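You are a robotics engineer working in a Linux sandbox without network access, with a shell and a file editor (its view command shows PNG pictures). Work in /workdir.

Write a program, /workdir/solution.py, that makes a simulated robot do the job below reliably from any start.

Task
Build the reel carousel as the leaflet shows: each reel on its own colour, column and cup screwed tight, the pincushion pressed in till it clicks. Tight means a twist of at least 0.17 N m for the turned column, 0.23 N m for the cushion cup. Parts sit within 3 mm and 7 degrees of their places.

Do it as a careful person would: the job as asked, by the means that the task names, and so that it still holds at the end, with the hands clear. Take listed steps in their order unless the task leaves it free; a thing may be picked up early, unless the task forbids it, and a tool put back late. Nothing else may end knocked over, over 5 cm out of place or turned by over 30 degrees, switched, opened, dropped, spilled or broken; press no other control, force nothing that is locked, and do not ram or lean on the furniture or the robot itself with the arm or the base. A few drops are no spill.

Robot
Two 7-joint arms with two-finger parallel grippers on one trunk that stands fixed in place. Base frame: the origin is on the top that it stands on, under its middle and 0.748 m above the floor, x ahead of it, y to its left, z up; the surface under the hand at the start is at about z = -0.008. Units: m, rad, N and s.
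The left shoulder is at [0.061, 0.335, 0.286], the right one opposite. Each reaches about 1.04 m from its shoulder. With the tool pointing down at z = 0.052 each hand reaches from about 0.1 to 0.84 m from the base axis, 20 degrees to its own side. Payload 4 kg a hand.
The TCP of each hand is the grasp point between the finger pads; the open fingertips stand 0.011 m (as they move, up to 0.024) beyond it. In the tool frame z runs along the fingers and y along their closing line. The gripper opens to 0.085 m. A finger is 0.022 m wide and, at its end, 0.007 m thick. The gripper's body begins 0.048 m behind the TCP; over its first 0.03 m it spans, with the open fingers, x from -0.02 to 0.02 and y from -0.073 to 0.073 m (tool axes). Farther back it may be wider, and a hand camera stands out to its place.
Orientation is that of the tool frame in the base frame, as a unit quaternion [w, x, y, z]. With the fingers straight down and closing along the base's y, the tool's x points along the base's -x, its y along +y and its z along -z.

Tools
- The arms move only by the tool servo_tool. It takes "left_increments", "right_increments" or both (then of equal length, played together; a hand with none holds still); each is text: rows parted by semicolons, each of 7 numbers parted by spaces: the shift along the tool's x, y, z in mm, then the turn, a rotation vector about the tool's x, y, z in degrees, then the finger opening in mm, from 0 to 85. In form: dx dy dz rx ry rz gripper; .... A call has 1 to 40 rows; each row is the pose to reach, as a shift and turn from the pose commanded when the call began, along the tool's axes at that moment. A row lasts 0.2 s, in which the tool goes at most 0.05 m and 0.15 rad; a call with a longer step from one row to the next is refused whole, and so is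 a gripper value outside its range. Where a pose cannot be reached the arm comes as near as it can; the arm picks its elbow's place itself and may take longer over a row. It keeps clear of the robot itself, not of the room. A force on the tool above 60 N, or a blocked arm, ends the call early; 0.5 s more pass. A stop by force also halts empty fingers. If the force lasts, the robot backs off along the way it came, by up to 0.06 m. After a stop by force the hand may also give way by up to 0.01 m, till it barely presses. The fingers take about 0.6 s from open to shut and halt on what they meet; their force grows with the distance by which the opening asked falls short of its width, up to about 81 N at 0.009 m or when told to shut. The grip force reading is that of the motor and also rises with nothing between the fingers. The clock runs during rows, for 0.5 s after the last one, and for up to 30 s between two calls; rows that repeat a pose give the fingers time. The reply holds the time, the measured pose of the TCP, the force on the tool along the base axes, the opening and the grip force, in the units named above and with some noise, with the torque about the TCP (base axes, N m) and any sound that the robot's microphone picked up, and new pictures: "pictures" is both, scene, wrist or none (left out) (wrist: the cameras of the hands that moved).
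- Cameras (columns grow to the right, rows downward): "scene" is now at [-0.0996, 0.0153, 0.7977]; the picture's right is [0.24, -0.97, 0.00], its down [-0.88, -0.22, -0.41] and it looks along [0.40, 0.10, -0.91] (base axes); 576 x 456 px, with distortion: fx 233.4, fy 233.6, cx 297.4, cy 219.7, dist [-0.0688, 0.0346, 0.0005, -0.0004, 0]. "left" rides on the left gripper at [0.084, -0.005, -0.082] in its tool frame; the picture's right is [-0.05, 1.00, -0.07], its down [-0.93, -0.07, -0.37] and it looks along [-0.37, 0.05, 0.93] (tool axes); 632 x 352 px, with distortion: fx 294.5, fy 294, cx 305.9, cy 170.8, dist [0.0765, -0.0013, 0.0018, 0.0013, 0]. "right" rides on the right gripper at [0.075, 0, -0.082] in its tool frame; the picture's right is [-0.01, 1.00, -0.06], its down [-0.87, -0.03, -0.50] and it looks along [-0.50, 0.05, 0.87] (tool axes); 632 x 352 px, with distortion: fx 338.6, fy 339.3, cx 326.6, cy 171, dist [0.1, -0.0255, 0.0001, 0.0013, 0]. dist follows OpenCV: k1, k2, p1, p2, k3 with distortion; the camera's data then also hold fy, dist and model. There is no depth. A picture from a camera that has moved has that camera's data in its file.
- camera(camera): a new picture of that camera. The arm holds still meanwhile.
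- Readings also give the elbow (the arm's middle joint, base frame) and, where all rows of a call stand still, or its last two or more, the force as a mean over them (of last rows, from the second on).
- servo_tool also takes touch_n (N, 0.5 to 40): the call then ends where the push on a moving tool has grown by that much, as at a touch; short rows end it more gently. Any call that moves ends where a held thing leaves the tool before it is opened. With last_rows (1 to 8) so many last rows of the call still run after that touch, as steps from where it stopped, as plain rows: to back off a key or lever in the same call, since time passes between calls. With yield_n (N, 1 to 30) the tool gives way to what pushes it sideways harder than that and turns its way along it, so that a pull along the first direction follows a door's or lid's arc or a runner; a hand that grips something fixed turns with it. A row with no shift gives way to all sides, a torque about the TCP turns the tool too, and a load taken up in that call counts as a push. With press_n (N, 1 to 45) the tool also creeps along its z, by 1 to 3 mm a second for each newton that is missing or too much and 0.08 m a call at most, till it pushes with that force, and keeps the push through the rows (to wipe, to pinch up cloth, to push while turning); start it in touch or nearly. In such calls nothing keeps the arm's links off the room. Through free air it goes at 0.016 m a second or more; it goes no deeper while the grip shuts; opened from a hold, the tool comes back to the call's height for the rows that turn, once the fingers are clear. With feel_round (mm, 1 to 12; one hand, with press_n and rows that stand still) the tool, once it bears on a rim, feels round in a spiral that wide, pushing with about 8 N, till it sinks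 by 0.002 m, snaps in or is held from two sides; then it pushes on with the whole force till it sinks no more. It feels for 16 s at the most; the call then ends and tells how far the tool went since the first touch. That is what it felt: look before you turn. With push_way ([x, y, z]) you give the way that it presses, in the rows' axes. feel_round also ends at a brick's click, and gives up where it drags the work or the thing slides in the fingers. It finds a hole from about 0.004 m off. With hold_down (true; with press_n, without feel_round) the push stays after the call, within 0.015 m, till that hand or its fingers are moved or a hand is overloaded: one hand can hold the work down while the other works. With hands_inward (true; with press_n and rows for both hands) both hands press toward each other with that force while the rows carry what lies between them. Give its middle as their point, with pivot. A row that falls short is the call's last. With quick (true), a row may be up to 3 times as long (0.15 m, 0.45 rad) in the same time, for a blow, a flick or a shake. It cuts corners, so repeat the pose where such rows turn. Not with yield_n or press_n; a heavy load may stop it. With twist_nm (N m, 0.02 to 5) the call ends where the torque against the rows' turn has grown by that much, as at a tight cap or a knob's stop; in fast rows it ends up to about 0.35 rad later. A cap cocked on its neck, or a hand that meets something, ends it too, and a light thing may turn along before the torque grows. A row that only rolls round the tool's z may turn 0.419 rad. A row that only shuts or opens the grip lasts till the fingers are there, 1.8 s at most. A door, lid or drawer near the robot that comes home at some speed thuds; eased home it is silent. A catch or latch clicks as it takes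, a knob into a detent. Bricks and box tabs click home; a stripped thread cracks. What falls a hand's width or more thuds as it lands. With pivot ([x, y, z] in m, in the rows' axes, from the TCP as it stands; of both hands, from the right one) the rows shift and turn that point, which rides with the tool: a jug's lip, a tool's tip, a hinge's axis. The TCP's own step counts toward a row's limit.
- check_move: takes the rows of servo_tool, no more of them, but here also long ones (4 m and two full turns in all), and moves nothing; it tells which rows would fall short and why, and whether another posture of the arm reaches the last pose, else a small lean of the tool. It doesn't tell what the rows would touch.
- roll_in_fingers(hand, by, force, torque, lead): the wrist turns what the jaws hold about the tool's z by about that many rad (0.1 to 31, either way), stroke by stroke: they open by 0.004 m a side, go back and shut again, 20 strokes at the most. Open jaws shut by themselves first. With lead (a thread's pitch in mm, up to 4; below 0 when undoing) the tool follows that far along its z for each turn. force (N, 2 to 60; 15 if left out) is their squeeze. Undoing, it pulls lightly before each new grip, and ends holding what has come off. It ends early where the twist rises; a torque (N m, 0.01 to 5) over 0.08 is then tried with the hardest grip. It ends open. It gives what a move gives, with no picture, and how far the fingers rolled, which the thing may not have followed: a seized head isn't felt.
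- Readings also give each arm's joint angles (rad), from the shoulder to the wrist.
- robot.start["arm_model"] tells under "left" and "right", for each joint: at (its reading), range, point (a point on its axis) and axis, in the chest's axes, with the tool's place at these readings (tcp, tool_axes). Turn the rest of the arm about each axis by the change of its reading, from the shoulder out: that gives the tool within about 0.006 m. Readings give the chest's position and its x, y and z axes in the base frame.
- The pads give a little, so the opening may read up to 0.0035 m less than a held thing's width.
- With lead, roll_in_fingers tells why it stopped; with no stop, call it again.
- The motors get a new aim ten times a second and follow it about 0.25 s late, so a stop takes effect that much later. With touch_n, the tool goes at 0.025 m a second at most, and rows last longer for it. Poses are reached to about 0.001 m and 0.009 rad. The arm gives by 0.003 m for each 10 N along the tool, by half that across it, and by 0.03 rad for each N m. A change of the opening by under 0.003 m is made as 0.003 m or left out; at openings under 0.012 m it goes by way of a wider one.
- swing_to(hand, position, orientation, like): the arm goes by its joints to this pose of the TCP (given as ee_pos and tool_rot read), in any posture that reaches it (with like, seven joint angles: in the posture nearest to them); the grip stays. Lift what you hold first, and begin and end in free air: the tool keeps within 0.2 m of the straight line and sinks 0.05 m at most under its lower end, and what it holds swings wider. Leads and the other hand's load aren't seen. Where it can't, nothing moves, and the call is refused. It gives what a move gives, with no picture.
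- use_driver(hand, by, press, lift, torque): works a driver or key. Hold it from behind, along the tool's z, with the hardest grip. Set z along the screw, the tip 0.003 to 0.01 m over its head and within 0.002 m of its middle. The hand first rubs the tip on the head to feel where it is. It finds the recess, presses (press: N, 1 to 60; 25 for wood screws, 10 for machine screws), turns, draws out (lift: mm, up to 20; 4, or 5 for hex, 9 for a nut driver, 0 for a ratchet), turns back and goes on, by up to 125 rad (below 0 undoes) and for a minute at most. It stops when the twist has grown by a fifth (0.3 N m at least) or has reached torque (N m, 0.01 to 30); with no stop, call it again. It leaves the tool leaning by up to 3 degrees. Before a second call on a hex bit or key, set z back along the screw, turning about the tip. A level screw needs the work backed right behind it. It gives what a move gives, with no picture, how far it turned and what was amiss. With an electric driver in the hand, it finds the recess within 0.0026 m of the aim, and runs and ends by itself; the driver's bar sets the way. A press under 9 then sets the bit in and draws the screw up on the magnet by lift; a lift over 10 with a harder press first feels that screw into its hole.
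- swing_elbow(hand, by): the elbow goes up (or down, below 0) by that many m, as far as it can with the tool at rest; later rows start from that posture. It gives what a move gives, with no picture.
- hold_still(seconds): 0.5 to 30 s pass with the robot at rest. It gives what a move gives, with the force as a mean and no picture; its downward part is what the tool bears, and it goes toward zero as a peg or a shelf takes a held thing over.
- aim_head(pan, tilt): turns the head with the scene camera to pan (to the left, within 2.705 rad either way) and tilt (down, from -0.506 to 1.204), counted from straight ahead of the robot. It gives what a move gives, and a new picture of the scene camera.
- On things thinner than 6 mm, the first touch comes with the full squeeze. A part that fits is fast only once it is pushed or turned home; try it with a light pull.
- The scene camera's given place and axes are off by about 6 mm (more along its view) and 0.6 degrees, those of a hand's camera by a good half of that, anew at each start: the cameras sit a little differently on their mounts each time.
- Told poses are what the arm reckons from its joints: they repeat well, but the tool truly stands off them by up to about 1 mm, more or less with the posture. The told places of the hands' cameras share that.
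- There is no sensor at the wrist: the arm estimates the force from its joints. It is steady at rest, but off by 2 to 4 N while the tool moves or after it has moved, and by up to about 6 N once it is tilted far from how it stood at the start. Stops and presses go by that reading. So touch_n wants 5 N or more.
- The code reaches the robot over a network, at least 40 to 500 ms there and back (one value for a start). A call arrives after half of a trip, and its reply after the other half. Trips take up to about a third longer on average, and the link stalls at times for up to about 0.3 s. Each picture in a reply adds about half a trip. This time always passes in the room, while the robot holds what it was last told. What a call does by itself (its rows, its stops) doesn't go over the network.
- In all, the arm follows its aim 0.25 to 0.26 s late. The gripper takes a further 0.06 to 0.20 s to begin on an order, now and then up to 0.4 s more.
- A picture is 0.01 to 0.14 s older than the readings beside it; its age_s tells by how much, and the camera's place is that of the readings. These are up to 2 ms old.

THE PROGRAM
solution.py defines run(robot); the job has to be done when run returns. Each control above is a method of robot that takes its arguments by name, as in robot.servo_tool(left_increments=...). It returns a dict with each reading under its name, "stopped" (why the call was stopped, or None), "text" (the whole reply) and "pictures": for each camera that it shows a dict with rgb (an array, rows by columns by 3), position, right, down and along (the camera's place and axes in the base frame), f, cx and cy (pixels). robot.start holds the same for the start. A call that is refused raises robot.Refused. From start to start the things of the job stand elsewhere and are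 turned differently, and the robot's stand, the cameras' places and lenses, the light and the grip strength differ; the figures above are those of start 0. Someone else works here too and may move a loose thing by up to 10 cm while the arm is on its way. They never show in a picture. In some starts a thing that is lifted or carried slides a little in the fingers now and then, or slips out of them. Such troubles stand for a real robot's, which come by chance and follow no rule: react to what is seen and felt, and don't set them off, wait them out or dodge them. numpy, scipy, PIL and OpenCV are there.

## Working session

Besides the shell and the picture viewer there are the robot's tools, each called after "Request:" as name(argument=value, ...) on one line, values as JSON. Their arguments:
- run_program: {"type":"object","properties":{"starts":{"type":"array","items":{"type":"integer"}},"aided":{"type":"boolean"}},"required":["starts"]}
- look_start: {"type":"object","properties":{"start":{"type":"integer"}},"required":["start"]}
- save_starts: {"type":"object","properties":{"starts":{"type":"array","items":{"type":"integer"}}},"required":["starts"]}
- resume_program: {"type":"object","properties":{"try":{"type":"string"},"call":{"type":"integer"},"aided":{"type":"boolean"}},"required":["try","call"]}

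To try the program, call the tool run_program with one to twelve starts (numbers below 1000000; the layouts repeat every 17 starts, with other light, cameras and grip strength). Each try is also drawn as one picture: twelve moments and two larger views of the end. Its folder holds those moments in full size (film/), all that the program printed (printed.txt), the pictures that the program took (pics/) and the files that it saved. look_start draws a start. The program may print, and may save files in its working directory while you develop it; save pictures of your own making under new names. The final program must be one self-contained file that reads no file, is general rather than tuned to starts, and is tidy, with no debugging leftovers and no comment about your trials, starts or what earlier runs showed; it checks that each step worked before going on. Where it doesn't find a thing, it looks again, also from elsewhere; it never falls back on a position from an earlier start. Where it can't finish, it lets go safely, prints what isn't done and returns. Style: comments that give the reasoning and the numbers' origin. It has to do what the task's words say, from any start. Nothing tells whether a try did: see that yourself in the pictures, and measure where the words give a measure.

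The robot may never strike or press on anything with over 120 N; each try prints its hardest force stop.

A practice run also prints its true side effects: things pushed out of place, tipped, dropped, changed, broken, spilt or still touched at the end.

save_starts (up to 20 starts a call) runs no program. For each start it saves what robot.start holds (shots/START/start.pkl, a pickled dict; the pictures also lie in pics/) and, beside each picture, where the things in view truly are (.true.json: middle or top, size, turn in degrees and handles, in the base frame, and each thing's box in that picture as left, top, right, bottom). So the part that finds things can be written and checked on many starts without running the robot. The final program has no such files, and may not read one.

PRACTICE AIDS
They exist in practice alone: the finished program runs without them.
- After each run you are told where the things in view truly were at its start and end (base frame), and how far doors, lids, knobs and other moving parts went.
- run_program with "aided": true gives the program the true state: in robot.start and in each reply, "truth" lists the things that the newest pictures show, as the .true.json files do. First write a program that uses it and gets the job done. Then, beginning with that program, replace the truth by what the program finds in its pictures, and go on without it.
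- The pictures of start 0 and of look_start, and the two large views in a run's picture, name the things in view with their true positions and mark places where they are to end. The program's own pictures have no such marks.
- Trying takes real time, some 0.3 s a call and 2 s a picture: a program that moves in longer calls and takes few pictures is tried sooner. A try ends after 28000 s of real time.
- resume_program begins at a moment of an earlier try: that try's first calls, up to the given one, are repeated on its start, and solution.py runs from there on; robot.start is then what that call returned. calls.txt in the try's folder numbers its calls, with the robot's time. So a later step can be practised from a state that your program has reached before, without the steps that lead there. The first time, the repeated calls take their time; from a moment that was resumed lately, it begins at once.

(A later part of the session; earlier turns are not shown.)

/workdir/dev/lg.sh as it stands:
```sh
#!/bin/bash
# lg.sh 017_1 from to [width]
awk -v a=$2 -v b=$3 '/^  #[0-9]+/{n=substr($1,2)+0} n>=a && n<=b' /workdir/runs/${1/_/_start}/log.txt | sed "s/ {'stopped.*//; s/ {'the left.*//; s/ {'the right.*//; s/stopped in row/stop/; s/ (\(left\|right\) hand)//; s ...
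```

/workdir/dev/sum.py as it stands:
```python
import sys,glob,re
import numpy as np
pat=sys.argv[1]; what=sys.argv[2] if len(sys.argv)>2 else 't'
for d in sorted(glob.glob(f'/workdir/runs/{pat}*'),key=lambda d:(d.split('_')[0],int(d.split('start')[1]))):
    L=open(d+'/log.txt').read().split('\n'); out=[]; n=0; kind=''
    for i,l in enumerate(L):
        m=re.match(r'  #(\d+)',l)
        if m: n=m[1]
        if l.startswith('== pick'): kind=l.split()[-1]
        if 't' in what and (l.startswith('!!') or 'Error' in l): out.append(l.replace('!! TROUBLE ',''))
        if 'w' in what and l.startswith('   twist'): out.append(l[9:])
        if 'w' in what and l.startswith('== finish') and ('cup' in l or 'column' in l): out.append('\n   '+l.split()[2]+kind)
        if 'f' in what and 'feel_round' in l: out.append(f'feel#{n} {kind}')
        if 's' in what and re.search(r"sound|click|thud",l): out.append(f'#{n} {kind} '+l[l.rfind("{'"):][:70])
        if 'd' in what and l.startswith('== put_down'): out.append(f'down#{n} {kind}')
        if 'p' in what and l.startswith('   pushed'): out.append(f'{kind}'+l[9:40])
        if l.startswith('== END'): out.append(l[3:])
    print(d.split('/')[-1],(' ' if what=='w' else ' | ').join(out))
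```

Request:
run_program(starts=[10,11,13,14,35,36,20,21,22,26,33,31], aided=true)

```text
start 10: the program ran to its end; ended at 870 s after 435 calls; force stops 0; side effects: none; picture: runs/022_start10/film.png
truly, at the start (base frame, m): carousel base middle [0.386, 0.103, 0.018], turned 82.0 degrees; red cotton reel middle [0.155, -0.044, 0.022], turned -100.0 degrees; blue cotton reel middle [0.398, -0.06, 0.022], turned 31.0 degrees; green cotton reel middle [0.306, -0.054, 0.022], turned -102.0 degrees; white cotton reel middle [0.369, -0.117, 0.022], turned 125.0 degrees; reel dowel middle [0.171, 0.356, 0.04], turned 21.0 degrees; purple cotton reel middle [0.593, -0.251, 0.022], turned 130.0 degrees; reel dowel middle [0.163, 0.314, 0.04], turned -5.0 degrees; black cotton reel middle [0.313, 0.288, 0.022], turned -159.0 degrees; thimble shelf middle [0.357, 0.429, 0.011], turned 108.0 degrees; steel thimble middle [0.187, 0.175, 0.012], turned -110.0 degrees; steel thimble middle [0.504, -0.102, 0.012], turned -100.0 degrees; turned column middle [0.306, 0.633, 0.017], turned -52.0 degrees; cushion cup middle [0.238, 0.113, 0.013], turned -107.0 degrees; red pincushion middle [0.459, -0.024, 0.018], turned 59.0 degrees; leaflet middle [0.603, 0.128, 0.125], turned -91.0 degrees
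truly, at the end (base frame, m): carousel base middle [0.387, 0.103, 0.018], turned 80.0 degrees; reel dowel middle [0.441, 0.058, 0.04], turned -111.0 degrees; red cotton reel middle [0.399, 0.172, 0.045], turned -99.0 degrees; blue cotton reel middle [0.333, 0.148, 0.045], turned 15.0 degrees; green cotton reel middle [0.319, 0.078, 0.045], turned -116.0 degrees; white cotton reel middle [0.375, 0.033, 0.045], turned 95.0 degrees; reel dowel middle [0.399, 0.172, 0.04], turned 112.0 degrees; purple cotton reel middle [0.442, 0.059, 0.045], turned -65.0 degrees; thimble shelf middle [0.387, 0.102, 0.136], turned 81.0 degrees; steel thimble middle [0.394, 0.147, 0.146], turned -95.0 degrees; steel thimble middle [0.381, 0.059, 0.146], turned 95.0 degrees; turned column middle [0.387, 0.103, 0.089], turned 65.0 degrees; cushion cup middle [0.387, 0.103, 0.16], turned -86.0 degrees; red pincushion middle [0.387, 0.103, 0.185], turned -41.0 degrees

start 11: the program ran to its end; ended at 1154 s after 571 calls; force stops 0; side effects: none; picture: runs/022_start11/film.png
truly, at the start (base frame, m): carousel base middle [0.338, 0.082, 0.009], turned -96.0 degrees; red cotton reel middle [0.579, -0.199, 0.012], turned -179.0 degrees; reel dowel middle [0.197, 0.413, 0.028], turned 32.0 degrees; blue cotton reel middle [0.347, -0.14, 0.012], turned -130.0 degrees; reel dowel middle [0.199, 0.375, 0.028], turned -14.0 degrees; green cotton reel middle [0.389, -0.079, 0.012], turned 108.0 degrees; reel dowel middle [0.2, 0.337, 0.028], turned 1.0 degrees; white cotton reel middle [0.623, -0.139, 0.012], turned 109.0 degrees; reel dowel middle [0.202, 0.299, 0.028], turned 31.0 degrees; purple cotton reel middle [0.301, -0.248, 0.012], turned 74.0 degrees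; reel dowel middle [0.204, 0.261, 0.028], turned -123.0 degrees; black cotton reel middle [0.17, -0.001, 0.012], turned -2.0 degrees; thimble shelf middle [0.35, 0.312, 0.003], turned 116.0 degrees; steel thimble middle [0.347, -0.293, 0.004], turned -62.0 degrees; steel thimble middle [0.47, -0.056, 0.004], turned 121.0 degrees; turned column middle [0.0, 0.181, 0.008], turned -135.0 degrees
truly, at the end (base frame, m): carousel base middle [0.336, 0.084, 0.009], turned -82.0 degrees; red cotton reel middle [0.344, 0.022, 0.033], turned -159.0 degrees; blue cotton reel middle [0.393, 0.06, 0.033], turned -94.0 degrees; green cotton reel middle [0.385, 0.123, 0.033], turned -171.0 degrees; reel dowel middle [0.277, 0.108, 0.028], turned -67.0 degrees; white cotton reel middle [0.327, 0.147, 0.033], turned -64.0 degrees; reel dowel middle [0.327, 0.146, 0.028], turned 37.0 degrees; purple cotton reel middle [0.277, 0.108, 0.033], turned 50.0 degrees; reel dowel middle [0.385, 0.123, 0.028], turned 3.0 degrees; black cotton reel middle [0.286, 0.045, 0.033], turned -71.0 degrees; thimble shelf middle [0.335, 0.085, 0.114], turned 96.0 degrees; steel thimble middle [0.331, 0.124, 0.123], turned -17.0 degrees; steel thimble middle [0.34, 0.046, 0.123], turned -164.0 degrees; turned column middle [0.336, 0.084, 0.072], turned 3.0 degrees; cushion cup middle [0.336, 0.084, 0.135], turned 133.0 degrees; red pincushion middle [0.336, 0.084, 0.158], turned -176.0 degrees

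start 13: the program ran to its end; ended at 898 s after 515 calls; force stops 0; side effects: none; picture: runs/022_start13/film.png
truly, at the start (base frame, m): carousel base middle [0.419, 0.018, 0.014], turned 76.0 degrees; red cotton reel middle [0.193, 0.009, 0.018], turned 111.0 degrees; blue cotton reel middle [0.487, -0.207, 0.018], turned 118.0 degrees; green cotton reel middle [0.328, -0.171, 0.018], turned -135.0 degrees; white cotton reel middle [0.216, -0.355, 0.018], turned 28.0 degrees; purple cotton reel middle [0.41, -0.204, 0.018], turned -29.0 degrees; black cotton reel middle [0.255, -0.095, 0.018], turned 171.0 degrees; thimble shelf middle [0.413, 0.25, 0.009], turned 34.0 degrees; steel thimble middle [0.347, -0.353, 0.009], turned 131.0 degrees; steel thimble middle [0.427, -0.371, 0.009], turned 5.0 degrees; turned column middle [0.205, 0.349, 0.014], turned -170.0 degrees; cushion cup middle [0.196, -0.127, 0.01], turned -170.0 degrees; red pincushion middle [0.446, -0.145, 0.015], turned 175.0 degrees; leaflet middle [0.631, 0.031, 0.124], turned -80.0 degrees; mill roof middle [0.328, -0.446, 0.035], turned -67.0 degrees; dowel holder middle [0.183, 0.174, 0.009], turned -58.0 degrees
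truly, at the end (base frame, m): carousel base middle [0.421, 0.018, 0.014], turned 77.0 degrees; red cotton reel middle [0.435, 0.078, 0.038], turned 96.0 degrees; blue cotton reel middle [0.376, 0.059, 0.038], turned 134.0 degrees; green cotton reel middle [0.362, 0.0, 0.038], turned -135.0 degrees; white cotton reel middle [0.407, -0.042, 0.038], turned 149.0 degrees; thimble shelf middle [0.421, 0.018, 0.118], turned -102.0 degrees; steel thimble middle [0.429, 0.056, 0.127], turned -170.0 degrees; steel thimble middle [0.413, -0.02, 0.127], turned -161.0 degrees; turned column middle [0.421, 0.018, 0.077], turned -86.0 degrees; cushion cup middle [0.421, 0.018, 0.139], turned 86.0 degrees; red pincushion middle [0.421, 0.018, 0.161], turned 161.0 degrees

start 14: the program ran to its end; ended at 24 s after 7 calls; force stops 0; side effects: none; picture: runs/022_start14/film.png
truly, at the start (base frame, m): carousel base middle [0.176, 0.527, 0.008], turned -72.0 degrees; reel dowel middle [0.165, 0.981, 0.029], turned -125.0 degrees; red cotton reel middle [0.339, 0.502, 0.012], turned 9.0 degrees; reel dowel middle [0.178, 0.943, 0.029], turned 120.0 degrees; blue cotton reel middle [0.392, 0.433, 0.012], turned -26.0 degrees; reel dowel middle [0.192, 0.905, 0.029], turned 120.0 degrees; green cotton reel middle [0.259, 0.311, 0.012], turned 11.0 degrees; reel dowel middle [0.206, 0.867, 0.029], turned 3.0 degrees; white cotton reel middle [0.319, 0.324, 0.012], turned 168.0 degrees; reel dowel middle [0.219, 0.829, 0.029], turned 145.0 degrees; purple cotton reel middle [0.307, 0.779, 0.012], turned 81.0 degrees; reel dowel middle [0.233, 0.791, 0.029], turned -84.0 degrees; black cotton reel middle [0.34, 0.413, 0.012], turned 66.0 degrees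; thimble shelf middle [0.454, 1.001, 0.002], turned -23.0 degrees; steel thimble middle [0.478, 0.271, 0.003], turned -109.0 degrees; steel thimble middle [0.453, 0.384, 0.003], turned 35.0 degrees
truly, at the end (base frame, m): carousel base middle [0.176, 0.527, 0.008], turned -72.0 degrees; reel dowel middle [0.165, 0.981, 0.029], turned -125.0 degrees; red cotton reel middle [0.339, 0.502, 0.012], turned 9.0 degrees; reel dowel middle [0.178, 0.943, 0.029], turned 120.0 degrees; blue cotton reel middle [0.392, 0.433, 0.012], turned -26.0 degrees; reel dowel middle [0.192, 0.905, 0.029], turned 120.0 degrees; green cotton reel middle [0.259, 0.311, 0.012], turned 11.0 degrees; reel dowel middle [0.206, 0.867, 0.029], turned 3.0 degrees; white cotton reel middle [0.319, 0.324, 0.012], turned 168.0 degrees; reel dowel middle [0.219, 0.829, 0.029], turned 145.0 degrees; purple cotton reel middle [0.307, 0.779, 0.012], turned 81.0 degrees; reel dowel middle [0.233, 0.791, 0.029], turned -84.0 degrees; black cotton reel middle [0.34, 0.413, 0.012], turned 66.0 degrees; thimble shelf middle [0.454, 1.001, 0.002], turned -23.0 degrees; steel thimble middle [0.478, 0.271, 0.003], turned -109.0 degrees; steel thimble middle [0.453, 0.384, 0.003], turned 35.0 degrees
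 "solution.py", line 1453, in survey
    view = self.look_at(cells[best], 0.36)
  File "solution.py", line 1306, in look_at
    + (norm(eye - self.stations[-4:]) < 0.4 * distance).sum())
            ~~~~^~~~~~~~~~~~~~~~~~~~
ValueError: operands could not be broadcast together with shapes (3,) (0,)

start 35: the program ran to its end; ended at 979 s after 488 calls; force stops 0; side effects: none; picture: runs/022_start35/film.png
truly, at the start (base frame, m): carousel base middle [0.311, 0.34, 0.01], turned -104.0 degrees; reel dowel middle [0.112, 0.618, 0.03], turned 113.0 degrees; red cotton reel middle [0.284, 0.146, 0.014], turned 41.0 degrees; reel dowel middle [0.094, 0.585, 0.03], turned 45.0 degrees; blue cotton reel middle [0.393, 0.11, 0.014], turned 40.0 degrees; reel dowel middle [0.076, 0.551, 0.03], turned -69.0 degrees; green cotton reel middle [0.047, 0.17, 0.014], turned 117.0 degrees; reel dowel middle [0.057, 0.518, 0.03], turned -73.0 degrees; white cotton reel middle [0.11, 0.151, 0.014], turned 161.0 degrees; reel dowel middle [0.039, 0.484, 0.03], turned -39.0 degrees; purple cotton reel middle [0.176, 0.197, 0.014], turned 119.0 degrees; reel dowel middle [0.021, 0.451, 0.03], turned 87.0 degrees; black cotton reel middle [0.408, 0.001, 0.014], turned -89.0 degrees; thimble shelf middle [0.447, 0.777, 0.004], turned 126.0 degrees; steel thimble middle [0.112, 0.241, 0.005], turned -24.0 degrees; steel thimble middle [0.191, 0.007, 0.005], turned 98.0 degrees
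truly, at the end (base frame, m): carousel base middle [0.309, 0.338, 0.01], turned -99.0 degrees; red cotton reel middle [0.299, 0.275, 0.035], turned 165.0 degrees; blue cotton reel middle [0.357, 0.299, 0.035], turned -153.0 degrees; green cotton reel middle [0.368, 0.36, 0.035], turned -136.0 degrees; reel dowel middle [0.32, 0.4, 0.03], turned -131.0 degrees; white cotton reel middle [0.32, 0.4, 0.035], turned -108.0 degrees; reel dowel middle [0.368, 0.36, 0.03], turned -37.0 degrees; purple cotton reel middle [0.262, 0.378, 0.035], turned -165.0 degrees; reel dowel middle [0.261, 0.378, 0.03], turned 44.0 degrees; black cotton reel middle [0.251, 0.316, 0.035], turned 20.0 degrees; thimble shelf middle [0.309, 0.338, 0.116], turned 82.0 degrees; steel thimble middle [0.303, 0.299, 0.124], turned -130.0 degrees; steel thimble middle [0.316, 0.377, 0.124], turned -172.0 degrees; turned column middle [0.309, 0.338, 0.074], turned -60.0 degrees; cushion cup middle [0.309, 0.338, 0.137], turned -33.0 degrees; red pincushion middle [0.309, 0.338, 0.16], turned -23.0 degrees

start 36: the program ran to its end; ended at 1066 s after 529 calls; force stops 0; side effects: none; picture: runs/022_start36/film.png
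truly, at the start (base frame, m): carousel base middle [0.216, 0.063, 0.008], turned 66.0 degrees; red cotton reel middle [0.125, -0.213, 0.012], turned 79.0 degrees; reel dowel middle [0.194, 0.415, 0.03], turned -178.0 degrees; blue cotton reel middle [0.156, -0.277, 0.012], turned -99.0 degrees; reel dowel middle [0.191, 0.374, 0.03], turned 35.0 degrees; green cotton reel middle [0.126, -0.038, 0.012], turned 55.0 degrees; reel dowel middle [0.188, 0.333, 0.03], turned -169.0 degrees; white cotton reel middle [0.397, 0.128, 0.012], turned 111.0 degrees; reel dowel middle [0.186, 0.292, 0.03], turned 93.0 degrees; purple cotton reel middle [0.205, -0.192, 0.012], turned 167.0 degrees; reel dowel middle [0.183, 0.251, 0.03], turned 82.0 degrees; black cotton reel middle [0.262, -0.073, 0.012], turned -138.0 degrees; thimble shelf middle [0.382, 0.299, 0.002], turned -19.0 degrees; steel thimble middle [0.382, -0.028, 0.003], turned 91.0 degrees; steel thimble middle [0.357, -0.3, 0.003], turned -158.0 degrees; turned column middle [0.476, 0.467, 0.008], turned -102.0 degrees
truly, at the end (base frame, m): carousel base middle [0.224, 0.058, 0.008], turned 22.0 degrees; reel dowel middle [0.216, -0.01, 0.03], turned -60.0 degrees; reel dowel middle [0.162, 0.031, 0.03], turned 33.0 degrees; blue cotton reel middle [0.233, 0.125, 0.035], turned 157.0 degrees; reel dowel middle [0.171, 0.099, 0.03], turned -114.0 degrees; green cotton reel middle [0.17, 0.099, 0.035], turned 71.0 degrees; white cotton reel middle [0.162, 0.031, 0.035], turned 53.0 degrees; purple cotton reel middle [0.217, -0.01, 0.035], turned -176.0 degrees; black cotton reel middle [0.278, 0.016, 0.035], turned 178.0 degrees; thimble shelf middle [0.224, 0.058, 0.122], turned 22.0 degrees; steel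 thimble middle [0.184, 0.041, 0.131], turned 36.0 degrees; turned column middle [0.224, 0.058, 0.077], turned 131.0 degrees; cushion cup middle [0.224, 0.058, 0.145], turned -74.0 degrees; red pincushion middle [0.224, 0.058, 0.169], turned -161.0 degrees

start 20: the program ran to its end; ended at 1127 s after 550 calls; force stops 0; side effects: none; picture: runs/022_start20/film.png
truly, at the start (base frame, m): carousel base middle [0.368, -0.117, 0.015], turned -104.0 degrees; reel dowel middle [0.095, 0.238, 0.037], turned 75.0 degrees; red cotton reel middle [0.267, -0.231, 0.019], turned 6.0 degrees; reel dowel middle [0.104, 0.196, 0.037], turned 32.0 degrees; blue cotton reel middle [0.244, -0.365, 0.019], turned 114.0 degrees; reel dowel middle [0.113, 0.154, 0.037], turned -18.0 degrees; green cotton reel middle [0.334, -0.461, 0.019], turned -141.0 degrees; reel dowel middle [0.121, 0.111, 0.037], turned -142.0 degrees; white cotton reel middle [0.339, -0.392, 0.019], turned 26.0 degrees; purple cotton reel middle [0.401, -0.247, 0.019], turned 54.0 degrees; black cotton reel middle [0.497, -0.325, 0.019], turned -103.0 degrees; thimble shelf middle [0.547, 0.233, 0.008], turned 89.0 degrees; steel thimble middle [0.139, -0.325, 0.009], turned -174.0 degrees; steel thimble middle [0.541, -0.397, 0.009], turned -39.0 degrees; turned column middle [0.373, 0.167, 0.015], turned 41.0 degrees; cushion cup middle [0.247, -0.282, 0.011], turned -120.0 degrees
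truly, at the end (base frame, m): carousel base middle [0.368, -0.116, 0.015], turned -116.0 degrees; reel dowel middle [0.409, -0.174, 0.037], turned 89.0 degrees; red cotton reel middle [0.338, -0.179, 0.043], turned -116.0 degrees; reel dowel middle [0.338, -0.18, 0.037], turned 29.0 degrees; blue cotton reel middle [0.409, -0.175, 0.043], turned -7.0 degrees; reel dowel middle [0.297, -0.122, 0.037], turned -65.0 degrees; green cotton reel middle [0.44, -0.11, 0.043], turned -142.0 degrees; white cotton reel middle [0.399, -0.052, 0.043], turned 54.0 degrees; purple cotton reel middle [0.329, -0.056, 0.043], turned -172.0 degrees; black cotton reel middle [0.298, -0.121, 0.043], turned 16.0 degrees; thimble shelf middle [0.368, -0.116, 0.135], turned 64.0 degrees; steel thimble middle [0.349, -0.156, 0.144], turned 66.0 degrees; steel thimble middle [0.389, -0.075, 0.144], turned 96.0 degrees; turned column middle [0.368, -0.116, 0.087], turned 134.0 degrees; cushion cup middle [0.368, -0.116, 0.158], turned -135.0 degrees; red pincushion middle [0.368, -0.116, 0.184], turned 111.0 degrees

start 21: the program ran to its end; ended at 864 s after 487 calls; force stops 0; side effects: none; picture: runs/022_start21/film.png
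truly, at the start (base frame, m): carousel base middle [0.388, 0.24, 0.009], turned -105.0 degrees; reel dowel middle [0.418, 0.611, 0.03], turned -37.0 degrees; red cotton reel middle [0.441, 0.125, 0.013], turned -1.0 degrees; reel dowel middle [0.399, 0.576, 0.03], turned -115.0 degrees; blue cotton reel middle [0.418, 0.051, 0.013], turned 156.0 degrees; reel dowel middle [0.38, 0.541, 0.03], turned -1.0 degrees; green cotton reel middle [0.299, -0.013, 0.013], turned -56.0 degrees; reel dowel middle [0.361, 0.506, 0.03], turned -125.0 degrees; white cotton reel middle [0.248, 0.063, 0.013], turned -139.0 degrees; reel dowel middle [0.342, 0.471, 0.03], turned -17.0 degrees; purple cotton reel middle [0.25, 0.179, 0.013], turned -146.0 degrees; reel dowel middle [0.323, 0.437, 0.03], turned -100.0 degrees; black cotton reel middle [0.111, -0.08, 0.013], turned 168.0 degrees; thimble shelf middle [0.208, 0.467, 0.003], turned -42.0 degrees; steel thimble middle [0.391, 0.011, 0.004], turned 82.0 degrees; steel thimble middle [0.235, 0.114, 0.004], turned -153.0 degrees
truly, at the end (base frame, m): carousel base middle [0.386, 0.245, 0.009], turned -121.0 degrees; red cotton reel middle [0.353, 0.188, 0.035], turned 46.0 degrees; blue cotton reel middle [0.418, 0.189, 0.035], turned -143.0 degrees; green cotton reel middle [0.451, 0.243, 0.035], turned -84.0 degrees; reel dowel middle [0.354, 0.301, 0.03], turned 162.0 degrees; white cotton reel middle [0.42, 0.3, 0.035], turned -107.0 degrees; reel dowel middle [0.42, 0.301, 0.03], turned -43.0 degrees; purple cotton reel middle [0.355, 0.301, 0.035], turned -160.0 degrees; reel dowel middle [0.451, 0.244, 0.03], turned -142.0 degrees; black cotton reel middle [0.321, 0.245, 0.035], turned -146.0 degrees; thimble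 shelf middle [0.387, 0.245, 0.119], turned -121.0 degrees; steel thimble middle [0.407, 0.28, 0.128], turned -98.0 degrees; steel thimble middle [0.366, 0.21, 0.128], turned 132.0 degrees; turned column middle [0.386, 0.245, 0.075], turned 103.0 degrees; cushion cup middle [0.386, 0.245, 0.141], turned -154.0 degrees; red pincushion middle [0.386, 0.245, 0.164], turned 68.0 degrees

start 22: the program ran to its end; ended at 1040 s after 580 calls; force stops 5, the hardest at 89 N; side effects: carousel leaflet is still touched; picture: runs/022_start22/film.png
truly, at the start (base frame, m): carousel base middle [0.337, -0.203, 0.016], turned -90.0 degrees; reel dowel middle [0.269, 0.177, 0.038], turned 25.0 degrees; reel dowel middle [0.259, 0.136, 0.038], turned -35.0 degrees; blue cotton reel middle [0.358, -0.368, 0.02], turned 100.0 degrees; reel dowel middle [0.249, 0.094, 0.038], turned -55.0 degrees; green cotton reel middle [0.186, -0.129, 0.02], turned 45.0 degrees; reel dowel middle [0.239, 0.053, 0.038], turned -20.0 degrees; white cotton reel middle [0.231, -0.392, 0.02], turned -89.0 degrees; reel dowel middle [0.229, 0.012, 0.038], turned -124.0 degrees; purple cotton reel middle [0.062, -0.52, 0.02], turned 112.0 degrees; reel dowel middle [0.219, -0.029, 0.038], turned 84.0 degrees; black cotton reel middle [0.159, -0.194, 0.02], turned -75.0 degrees; thimble shelf middle [0.367, 0.003, 0.009], turned 18.0 degrees; steel thimble middle [0.075, -0.243, 0.01], turned -147.0 degrees; steel thimble middle [0.358, -0.566, 0.01], turned -66.0 degrees; turned column middle [0.45, 0.214, 0.016], turned 91.0 degrees
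truly, at the end (base frame, m): carousel base middle [0.336, -0.203, 0.016], turned -88.0 degrees; reel dowel middle [0.398, -0.236, 0.038], turned 115.0 degrees; red cotton reel middle [0.34, -0.273, 0.043], turned -44.0 degrees; reel dowel middle [0.339, -0.274, 0.038], turned -80.0 degrees; blue cotton reel middle [0.397, -0.236, 0.043], turned 70.0 degrees; green cotton reel middle [0.395, -0.167, 0.043], turned 45.0 degrees; white cotton reel middle [0.334, -0.135, 0.043], turned -14.0 degrees; purple cotton reel middle [0.274, -0.171, 0.043], turned -21.0 degrees; reel dowel middle [0.395, -0.167, 0.038], turned 102.0 degrees; black cotton reel middle [0.276, -0.239, 0.043], turned -162.0 degrees; thimble shelf middle [0.336, -0.203, 0.134], turned 91.0 degrees; steel thimble middle [0.337, -0.247, 0.143], turned 59.0 degrees; steel thimble middle [0.358, -0.566, 0.01], turned -66.0 degrees; turned column middle [0.336, -0.203, 0.087], turned 10.0 degrees; cushion cup middle [0.336, -0.203, 0.157], turned -1.0 degrees; red pincushion middle [0.336, -0.203, 0.182], turned 4.0 degrees

start 26: the program ran to its end; ended at 36 s after 12 calls; force stops 0; side effects: none; picture: runs/022_start26/film.png
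truly, at the start (base frame, m): carousel base middle [0.314, 0.18, 0.015], turned -81.0 degrees; red cotton reel middle [0.448, 0.082, 0.019], turned 31.0 degrees; blue cotton reel middle [0.268, -0.212, 0.019], turned 91.0 degrees; green cotton reel middle [0.451, 0.209, 0.019], turned 64.0 degrees; white cotton reel middle [0.453, -0.215, 0.019], turned -61.0 degrees; purple cotton reel middle [0.137, -0.05, 0.019], turned 153.0 degrees; black cotton reel middle [0.153, -0.102, 0.019], turned 104.0 degrees; thimble shelf middle [0.474, 0.371, 0.009], turned -125.0 degrees; steel thimble middle [0.415, -0.026, 0.01], turned -120.0 degrees; steel thimble middle [0.31, -0.028, 0.01], turned 178.0 degrees; turned column middle [0.353, 0.594, 0.015], turned -52.0 degrees; cushion cup middle [0.473, -0.015, 0.011], turned 100.0 degrees; red pincushion middle [0.5, -0.267, 0.016], turned 108.0 degrees; leaflet middle [0.651, 0.109, 0.131], turned -95.0 degrees; dowel holder middle [0.316, 0.406, 0.01], turned -96.0 degrees; mill roof middle [0.264, -0.286, 0.031], turned -123.0 degrees
truly, at the end (base frame, m): carousel base middle [0.314, 0.18, 0.015], turned -81.0 degrees; red cotton reel middle [0.448, 0.082, 0.019], turned 31.0 degrees; blue cotton reel middle [0.268, -0.212, 0.019], turned 91.0 degrees; green cotton reel middle [0.451, 0.209, 0.019], turned 64.0 degrees; white cotton reel middle [0.453, -0.215, 0.019], turned -61.0 degrees; purple cotton reel middle [0.137, -0.05, 0.019], turned 153.0 degrees; black cotton reel middle [0.153, -0.102, 0.019], turned 104.0 degrees; thimble shelf middle [0.474, 0.371, 0.009], turned -125.0 degrees; steel thimble middle [0.415, -0.026, 0.01], turned -120.0 degrees; steel thimble middle [0.31, -0.028, 0.01], turned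 178.0 degrees; turned column middle [0.353, 0.594, 0.015], turned -52.0 degrees; cushion cup middle [0.473, -0.015, 0.011], turned 100.0 degrees; red pincushion middle [0.5, -0.267, 0.016], turned 108.0 degrees
 "solution.py", line 1453, in survey
    view = self.look_at(cells[best], 0.36)
  File "solution.py", line 1306, in look_at
    + (norm(eye - self.stations[-4:]) < 0.4 * distance).sum())
            ~~~~^~~~~~~~~~~~~~~~~~~~
ValueError: operands could not be broadcast together with shapes (3,) (0,)

start 33: the program ran to its end; ended at 1001 s after 485 calls; force stops 0; side effects: none; picture: runs/022_start33/film.png
truly, at the start (base frame, m): carousel base middle [0.308, 0.262, 0.01], turned -99.0 degrees; reel dowel middle [0.342, 0.64, 0.033], turned -83.0 degrees; red cotton reel middle [0.381, 0.096, 0.014], turned -175.0 degrees; reel dowel middle [0.352, 0.598, 0.033], turned 109.0 degrees; blue cotton reel middle [0.372, -0.031, 0.014], turned 21.0 degrees; reel dowel middle [0.362, 0.556, 0.033], turned 136.0 degrees; green cotton reel middle [0.494, 0.139, 0.014], turned -93.0 degrees; reel dowel middle [0.372, 0.514, 0.033], turned -153.0 degrees; white cotton reel middle [0.284, -0.01, 0.014], turned 10.0 degrees; reel dowel middle [0.382, 0.472, 0.033], turned 8.0 degrees; purple cotton reel middle [0.461, 0.233, 0.014], turned 103.0 degrees; reel dowel middle [0.392, 0.43, 0.033], turned 177.0 degrees; black cotton reel middle [0.118, 0.186, 0.014], turned 20.0 degrees; thimble shelf middle [0.052, 0.49, 0.004], turned -160.0 degrees; steel thimble middle [0.121, 0.006, 0.005], turned -76.0 degrees; steel thimble middle [0.204, 0.141, 0.005], turned -46.0 degrees
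truly, at the end (base frame, m): carousel base middle [0.309, 0.263, 0.01], turned -92.0 degrees; red cotton reel middle [0.307, 0.192, 0.038], turned 125.0 degrees; blue cotton reel middle [0.37, 0.225, 0.038], turned -179.0 degrees; green cotton reel middle [0.373, 0.298, 0.038], turned -109.0 degrees; reel dowel middle [0.248, 0.301, 0.033], turned -117.0 degrees; white cotton reel middle [0.311, 0.334, 0.038], turned -111.0 degrees; reel dowel middle [0.312, 0.335, 0.033], turned 40.0 degrees; purple cotton reel middle [0.248, 0.301, 0.038], turned -77.0 degrees; reel dowel middle [0.372, 0.297, 0.033], turned 133.0 degrees; black cotton reel middle [0.247, 0.229, 0.038], turned 50.0 degrees; thimble shelf middle [0.309, 0.263, 0.13], turned 89.0 degrees; steel thimble middle [0.309, 0.308, 0.14], turned 58.0 degrees; steel thimble middle [0.309, 0.218, 0.14], turned -122.0 degrees; turned column middle [0.309, 0.263, 0.083], turned 161.0 degrees; cushion cup middle [0.309, 0.263, 0.154], turned 15.0 degrees; red pincushion middle [0.309, 0.263, 0.18], turned 12.0 degrees

start 31: the program ran to its end; ended at 23 s after 7 calls; force stops 0; side effects: none; picture: runs/022_start31/film.png
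truly, at the start (base frame, m): carousel base middle [0.176, 0.527, 0.008], turned -72.0 degrees; reel dowel middle [0.165, 0.981, 0.029], turned -125.0 degrees; red cotton reel middle [0.339, 0.502, 0.012], turned 9.0 degrees; reel dowel middle [0.178, 0.943, 0.029], turned 120.0 degrees; blue cotton reel middle [0.392, 0.433, 0.012], turned -26.0 degrees; reel dowel middle [0.192, 0.905, 0.029], turned 120.0 degrees; green cotton reel middle [0.259, 0.311, 0.012], turned 11.0 degrees; reel dowel middle [0.206, 0.867, 0.029], turned 3.0 degrees; white cotton reel middle [0.319, 0.324, 0.012], turned 168.0 degrees; reel dowel middle [0.219, 0.829, 0.029], turned 145.0 degrees; purple cotton reel middle [0.307, 0.779, 0.012], turned 81.0 degrees; reel dowel middle [0.233, 0.791, 0.029], turned -84.0 degrees; black cotton reel middle [0.34, 0.413, 0.012], turned 66.0 degrees; thimble shelf middle [0.454, 1.001, 0.002], turned -23.0 degrees; steel thimble middle [0.478, 0.271, 0.003], turned -109.0 degrees; steel thimble middle [0.453, 0.384, 0.003], turned 35.0 degrees
truly, at the end (base frame, m): carousel base middle [0.176, 0.527, 0.008], turned -72.0 degrees; reel dowel middle [0.165, 0.981, 0.029], turned -125.0 degrees; red cotton reel middle [0.339, 0.502, 0.012], turned 9.0 degrees; reel dowel middle [0.178, 0.943, 0.029], turned 120.0 degrees; blue cotton reel middle [0.392, 0.433, 0.012], turned -26.0 degrees; reel dowel middle [0.192, 0.905, 0.029], turned 120.0 degrees; green cotton reel middle [0.259, 0.311, 0.012], turned 11.0 degrees; reel dowel middle [0.206, 0.867, 0.029], turned 3.0 degrees; white cotton reel middle [0.319, 0.324, 0.012], turned 168.0 degrees; reel dowel middle [0.219, 0.829, 0.029], turned 145.0 degrees; purple cotton reel middle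 [0.307, 0.779, 0.012], turned 81.0 degrees; reel dowel middle [0.233, 0.791, 0.029], turned -84.0 degrees; black cotton reel middle [0.34, 0.413, 0.012], turned 66.0 degrees; thimble shelf middle [0.454, 1.001, 0.002], turned -23.0 degrees; steel thimble middle [0.478, 0.271, 0.003], turned -109.0 degrees; steel thimble middle [0.453, 0.384, 0.003], turned 35.0 degrees
 "solution.py", line 1453, in survey
    view = self.look_at(cells[best], 0.36)
  File "solution.py", line 1306, in look_at
    + (norm(eye - self.stations[-4:]) < 0.4 * distance).sum())
            ~~~~^~~~~~~~~~~~~~~~~~~~
ValueError: operands could not be broadcast together with shapes (3,) (0,)
```

```bash
cd /workdir/dev; python3 sum.py 022 tfd | cut -c1-1100
```

```text
022_start10 down#44 column | feel#169 dowel | END #435 t870 cpu33
022_start11 down#72 column | #364 in pick: the fingers don't hold the reel | down#412 cup | END #571 t1154 cpu46
022_start13 down#63 column | down#78 column | feel#201 dowel | feel#217 dowel | #463 in confirm: the thimble is not where it was | END #515 t898 cpu45
022_start14 ValueError: operands could not be broadcast together with shapes (3,) (0,)  | END #7 t24 cpu3
022_start20 down#71 column | END #550 t1126 cpu35
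022_start21 down#45 column | feel#160 dowel | down#342 cup | feel#361 cup | END #487 t864 cpu35
022_start22 down#85 column | #358 in deliver: the right hand was stopped on its way: stopped in row 24 (right hand): the held thing left the tool; the commanded pose is now the measured one | #364 in pick: right hand out of reach, approached as far as the arm can: row 11 (row 11: joint 1 at its end (1 is at the shoulder); short by 0.022 m and 0.035 rad) | down#378 reel | #388 in pick: the reel has moved | #539 in pick: the left hand was stopped on its way: stopped in row 4 (left hand): the force on the tool passed its limit at 75 N (the readings are from after the stop); the commanded pose is now the measured one | #547 in pick: the right hand was stopped on its way: stopped in row 3 (right hand): the force on the tool passed its limit at 89 N (the readings are from after the stop); the commanded pose is now the measured one | #551 in pick: the left hand was stopped on its way: stopped in row 7 (left hand): the force on the tool passed its limit at 85 N (the readings are from after the stop); the commanded pose is now the measured one | #557 in pick: servo_tool was refused: row 1 ste
022_start26 ValueError: operands could not be broadcast together with shapes (3,) (0,)  | END #12 t36 cpu3
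022_start31 ValueError: operands could not be broadcast together with shapes (3,) (0,)  | END #7 t23 cpu3
022_start33 down#55 column | #70 in deliver: the column is not over its seat | feel#173 dowel | feel#357 cup | END #485 t1001 cpu35
022_start35 down#53 column | feel#199 dowel | feel#248 reel | #317 in confirm: the reel is not where it was | feel#366 cup | END #488 t979 cpu41
022_start36 down#75 column | feel#406 cup | END #529 t1066 cpu36
```

```bash
cd /workdir/dev && ./lg.sh 022_22 532 580 200 | grep -av "^Trying"; grep -a "notice +" ../runs/022_start22/log.txt | grep -a thimble | cut -c1-300
```

```text
  #532 t908 r n1  [ 336.9 -259.   159.6] h-1.57 l0.79 F [-1.0, -0.1, 0.7] w31.9/32 g0 e0.06 q0.5,0.5,-0.9 
  #533 t910 r n5  [ 336.4 -259.   212.5] h-1.57 l0.79 F [0.4, 0.6, 0.0] w31.9/32 g0 e0.05 q0.3,0.5,-0.8 
== finish #533 t910 thimble[ 337. -249.  144.]
  #534 picture right
  base [0. 0. 0.] dyaw0.000 yaw31.7 share0.12 m0.77  err[-0.3 -0.8 -0. ] tilt0 carousel
  seated thimble felt [ 0.3 -1.   0.9] ('seen', [0.3, 1.0, -0.6], 'yaw-0.001', 'share0.77 m0.67')  err[-0.3 -1.3 -0.4] tilt0 steel 
== pick #534 t910 thimble
  grasp thimble[ 651. -145.   11.] left h2.88 l0.40 cpu1.9
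  #535 t916 r n13  [ 160.6 -697.6  458.3] h-1.30 l-0.00 F [-0.8, 1.6, 0.2] w31.9/32 g0 e0.05 q0.2,0.8,-0.2 
  #536 t918 l n8  [476.  175.8 383.6] h-1.31 l0.13 F [-0.7, -0.3, -1.1] w31.1/32 g0 e0.00 q0.4,0.1,0.1 
  #537 t921 l n8  [578.9  78.  306.3] h-2.36 l0.26 F [-0.9, -0.3, -0.5] w31.1/32 g0 e0.02 q0.6,-0.1,0.3 
  #538 t923 l n8  [ 646.1 -143.6  231.2] h2.88 l0.40 F [-0.5, 0.2, 2.2] w31.6/32 g1 e0.04 q0.9,-0.3,0.5 
  #539 t924 l n5  [ 651.  -148.6  195.1] h2.89 l0.47 F [-5.0, 1.0, 1.0] w24.9/32 g3 e0.05 q0.9,-0.3,0.6 stops so far: 1, the hardest at 75 N | stop 4: the force on the tool passed its limit at 75 N (t
!! TROUBLE #539 in pick: the left hand was stopped on its way: stop 4: the force on the tool passed its limit at 75 N (the readings are from after the stop); the commanded pose is now the measured one
  #540 t925 l n1  [ 650.6 -150.6  194.1] h2.88 l0.48 F [-0.6, -3.0, 3.5] w31.9/32 g0 e0.05 q0.9,-0.3,0.6 stops so far: 1, the hardest at 75 N
== pick #540 t925 thimble
  grasp thimble[ 651. -145.   11.] right h2.88 l0.40 cpu1.8
  #541 t930 l n8  [595.9  65.7 296.1] h-2.49 l0.35 F [0.3, 0.5, -0.7] w31.9/32 g0 e0.02 q0.6,-0.1,0.4 stops so far: 1, the hardest at 75 N
  #542 t932 l n8  [480.3 176.1 374.3] h-1.44 l0.17 F [0.5, -1.9, -0.6] w31.9/32 g0 e0.00 q0.4,0.0,0.1 stops so far: 1, the hardest at 75 N
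  #543 t934 l n8  [429.9 223.2 450.1] h-0.39 l0.02 F [0.4, -2.9, 0.4] w31.9/32 g0 e0.01 q0.2,0.2,-0.0 stops so far: 1, the hardest at 75 N
  #544 t935 l n1  [427.2 231.4 460.4] h-0.26 l0.00 F [0.5, -0.9, -2.5] w31.9/32 g0 e0.01 q0.2,0.2,-0.0 stops so far: 1, the hardest at 75 N
  #545 t945 r n40  [ 618.7 -109.7  184.8] h2.82 l0.39 F [-2.3, 1.2, -1.1] w31.9/32 g0 e0.05 q0.6,-0.3,0.6 stops so far: 1, the hardest at 75 N
  #546 swing_elbow {'hand': 'right', 'by': 0.01} [0.508, 0.621, -0.021, 1.47, 0.412, 0.833, 2.051]
  #547 t948 r n4  [ 630.6 -110.4  178. ] h2.87 l0.44 F [-4.9, -0.9, 3.7] w34.4/32 g0 e0.01 q0.6,-0.0,0.4 stops so far: 2, the hardest at 89 N | stop 3: the force on the tool passed its limit at 89 N (
!! TROUBLE #547 in pick: the right hand was stopped on its way: stop 3: the force on the tool passed its limit at 89 N (the readings are from after the stop); the commanded pose is now the measured on
  #548 t950 r n1  [ 628.5 -111.1  180.2] h2.87 l0.44 F [-3.8, 0.2, 1.4] w43.1/42 g0 e0.01 q0.6,-0.0,0.4 stops so far: 2, the hardest at 89 N
== pick #548 t950 thimble
  grasp thimble[ 651. -145.   11.] left h6.02 l-0.80 cpu1.9
  #549 t961 r n38  [ 161.9 -697.9  454.9] h-1.31 l0.01 F [-0.2, 3.1, -0.1] w43.1/42 g0 e0.06 q0.2,1.0,-0.2 stops so far: 2, the hardest at 89 N
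  #550 t964 l n8  [597.3   8.1 276.8] h-0.26 l-0.49 F [1.9, -2.4, -1.5] w31.9/32 g0 e0.02 q0.5,0.2,0.1 stops so far: 2, the hardest at 89 N
  #551 t966 l n8  [ 640.  -142.1  176.1] h-0.24 l-0.85 F [-1.4, -3.3, 1.3] w31.9/32 g0 e0.11 q0.9,0.6,0.2 stops so far: 3, the hardest at 89 N | stop 7: the force on the tool passed its limit at 85 N 
!! TROUBLE #551 in pick: the left hand was stopped on its way: stop 7: the force on the tool passed its limit at 85 N (the readings are from after the stop); the commanded pose is now the measured one
  #552 t967 l n1  [ 639.9 -141.8  176.2] h-0.24 l-0.85 F [-1.9, -2.9, 3.4] w31.9/32 g0 e0.11 q0.9,0.6,0.2 stops so far: 3, the hardest at 89 N
== pick #552 t967 thimble
  grasp thimble[ 651. -145.   11.] left h2.88 l0.40 cpu1.9
  #553 t972 l n8  [ 553.7 -224.7  263.2] h-0.85 l-0.61 F [1.4, -2.1, -1.1] w31.9/32 g0 e0.02 q0.7,-0.1,0.1 stops so far: 3, the hardest at 89 N
  #554 t975 l n8  [ 452.4 -170.2  265.7] h-1.83 l-0.22 F [1.6, -1.9, -1.4] w31.9/32 g0 e0.06 q0.8,-0.5,0.1 stops so far: 3, the hardest at 89 N
  #555 t978 l n8  [552.6 -91.3 263.9] h-2.79 l0.16 F [-1.0, -1.3, -1.1] w31.9/32 g0 e0.06 q0.9,-0.5,0.5 stops so far: 3, the hardest at 89 N
  #556 t981 l n8  [ 645.5 -146.7  184.9] h2.88 l0.44 F [-10.3, 4.8, 31.6] w40.0/32 g12 e0.07 q1.0,-0.5,0.7 stops so far: 3, the hardest at 89 N
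  #557 swing_elbow {'hand': 'left', 'by': 0.014333102890816907} [0.646, 0.949, -0.309, 0.909, 0.539, 0.976, 2.398]
!! TROUBLE #557 in pick: servo_tool was refused: row 1 steps farther than a row can; nothing moved
  #558 t985 l n1  [ 640.7 -151.9  177.2] h2.86 l0.43 F [-3.4, -0.7, 5.3] w42.8/45 g0 e0.05 q0.9,-0.3,0.5 stops so far: 3, the hardest at 89 N
  #559 t986 l n1  [ 640.6 -151.9  171.9] h2.86 l0.42 F [-8.1, -4.8, 16.3] w47.6/45 g7 e0.05 q1.0,-0.3,0.5 stops so far: 3, the hardest at 89 N
== pick #559 t986 thimble
  grasp thimble[ 651. -145.   11.] right h2.88 l0.40 cpu1.9
  #560 t990 l n8  [ 645.8 -146.3  234. ] h2.88 l0.40 F [-1.8, -2.2, -0.8] w44.5/45 g0 e0.04 q0.9,-0.3,0.5 stops so far: 3, the hardest at 89 N | stop 3: the held thing left the tool; 
!! TROUBLE #560 in pick: the left hand was stopped on its way: stop 3: the held thing left the tool; the commanded pose is now the measured one
  #561 t990 r n1  [ 162.2 -697.7  454.9] h-1.31 l0.01 F [0.0, 2.3, 0.2] w51.2/51 g0 e0.06 q0.2,1.0,-0.2 stops so far: 3, the hardest at 89 N
== pick #561 t990 thimble
  grasp thimble[ 651. -145.   11.] right h6.02 l-0.80 cpu1.8
  #562 t994 l n8  [580.3  76.  310.1] h-2.36 l0.27 F [0.6, -2.3, -0.1] w44.5/45 g0 e0.02 q0.6,-0.1,0.3 stops so far: 3, the hardest at 89 N
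  #563 t997 l n8  [476.4 175.5 383.8] h-1.31 l0.14 F [1.0, -2.1, -0.4] w44.5/45 g0 e0.00 q0.4,0.0,0.1 stops so far: 3, the hardest at 89 N
  #564 t999 l n8  [427.2 231.7 460.2] h-0.26 l0.00 F [1.9, -1.0, -1.7] w44.5/45 g0 e0.00 q0.2,0.2,-0.0 stops so far: 3, the hardest at 89 N
  #565 t1006 r n33  [ 630.5 -164.8  184.9] h-0.10 l-0.76 F [-3.6, 0.2, 3.9] w32.8/32 g0 e0.11 q0.6,0.7,0.0 stops so far: 4, the hardest at 89 N | stop 32: the force on the tool passed its limit at 76 
!! TROUBLE #565 in pick: the right hand was stopped on its way: stop 32: the force on the tool passed its limit at 76 N (the readings are from after the stop); the commanded pose is now the measured o
  #566 t1007 r n1  [ 628.8 -163.8  184.1] h-0.10 l-0.76 F [-3.8, 1.4, 4.1] w32.8/32 g0 e0.11 q0.6,0.7,0.0 stops so far: 4, the hardest at 89 N
== pick #566 t1007 thimble
  grasp thimble[ 651. -145.   11.] left h6.02 l-0.80 cpu2.0
  #567 t1014 r n23  [ 159.4 -697.9  458.5] h-1.31 l0.01 F [0.3, 1.7, 0.4] w31.9/32 g0 e0.10 q0.3,1.3,-0.3 stops so far: 4, the hardest at 89 N
  #568 t1017 l n8  [597.2   9.5 275.9] h-0.26 l-0.49 F [0.8, -1.6, -0.4] w31.1/32 g0 e0.01 q0.5,0.2,0.1 stops so far: 4, the hardest at 89 N
  #569 t1019 l n8  [ 640.7 -141.5  176.5] h-0.24 l-0.85 F [-0.7, -3.7, -0.1] w33.3/32 g0 e0.10 q0.9,0.6,0.2 stops so far: 5, the hardest at 89 N | stop 7: the force on the tool passed its limit at 81 
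!! TROUBLE #569 in pick: the left hand was stopped on its way: stop 7: the force on the tool passed its limit at 81 N (the readings are from after the stop); the commanded pose is now the measured one
  #570 t1020 l n1  [ 641.  -140.8  176.9] h-0.24 l-0.85 F [-1.8, 0.4, 4.6] w32.5/32 g1 e0.10 q0.9,0.6,0.2 stops so far: 5, the hardest at 89 N
== pick #570 t1020 thimble
  grasp thimble[ 651. -145.   11.] left h2.88 l0.40 cpu1.9
  #571 t1025 l n8  [ 554.1 -223.6  262.7] h-0.85 l-0.61 F [3.4, -2.2, -1.1] w31.9/32 g0 e0.03 q0.7,-0.1,0.1 stops so far: 5, the hardest at 89 N
  #572 t1028 l n8  [ 454.3 -168.8  264.7] h-1.82 l-0.23 F [0.9, -0.4, 0.3] w31.9/32 g0 e0.07 q0.8,-0.5,0.2 stops so far: 5, the hardest at 89 N
  #573 t1030 l n8  [552.3 -93.5 265.4] h-2.80 l0.16 F [-0.9, -0.9, 0.1] w31.9/32 g0 e0.06 q0.9,-0.5,0.5 stops so far: 5, the hardest at 89 N
  #574 t1032 l n8  [ 646.9 -145.2  186.7] h2.88 l0.45 F [-11.7, 5.5, 31.4] w32.8/32 g8 e0.08 q1.0,-0.5,0.8 stops so far: 5, the hardest at 89 N
  #575 swing_elbow {'hand': 'left', 'by': 0.015086745814229752} [0.635, 0.955, -0.33, 0.913, 0.56, 0.977, 2.384]
!! TROUBLE #575 in pick: servo_tool was refused: row 1 steps farther than a row can; nothing moved
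  #576 t1038 l n1  [ 639.4 -150.5  175.1] h2.86 l0.43 F [-2.8, -3.2, 4.5] w48.4/48 g1 e0.05 q0.9,-0.3,0.6 stops so far: 5, the hardest at 89 N
  #577 t1039 l n1  [ 641.2 -151.3  176.2] h2.87 l0.43 F [-11.1, -3.1, 17.2] w47.6/48 g0 e0.05 q0.9,-0.3,0.6 stops so far: 5, the hardest at 89 N
Giving up: servo_tool was refused: row 1 steps farther than a row can; nothing moved.
  #578 t1040 l n8  [ 645.3 -145.8  209.8] h2.88 l0.40 F [-0.6, -3.9, -0.6] w47.3/48 g0 e0.04 q1.0,-0.3,0.6 stops so far: 5, the hardest at 89 N | stop 2: the held thing left the tool; 
Giving up: the left hand was stopped on its way: stop 2: the held thing left the tool; the commanded pose is now the measured one.
Not fitted: 1 x thimble
== END #578 t1040 cpu72
  notice + ['shelf[367.   2.  10.] err[-0.1 -1.   0.6] tilt0 thimble', 'reel[ 159. -194.   20.] err[0.3 0.3 0.2] tilt0 black'] - [] cpu0.5
  notice + ['thimble[  76. -243.   11.] err[ 1.  -0.5  0.7] tilt0 steel'] - [] cpu0.3
  notice + ['thimble[ 651. -145.   11.] err[292.6 420.6   0.7] tilt0 steel'] - [] cpu0.3
```

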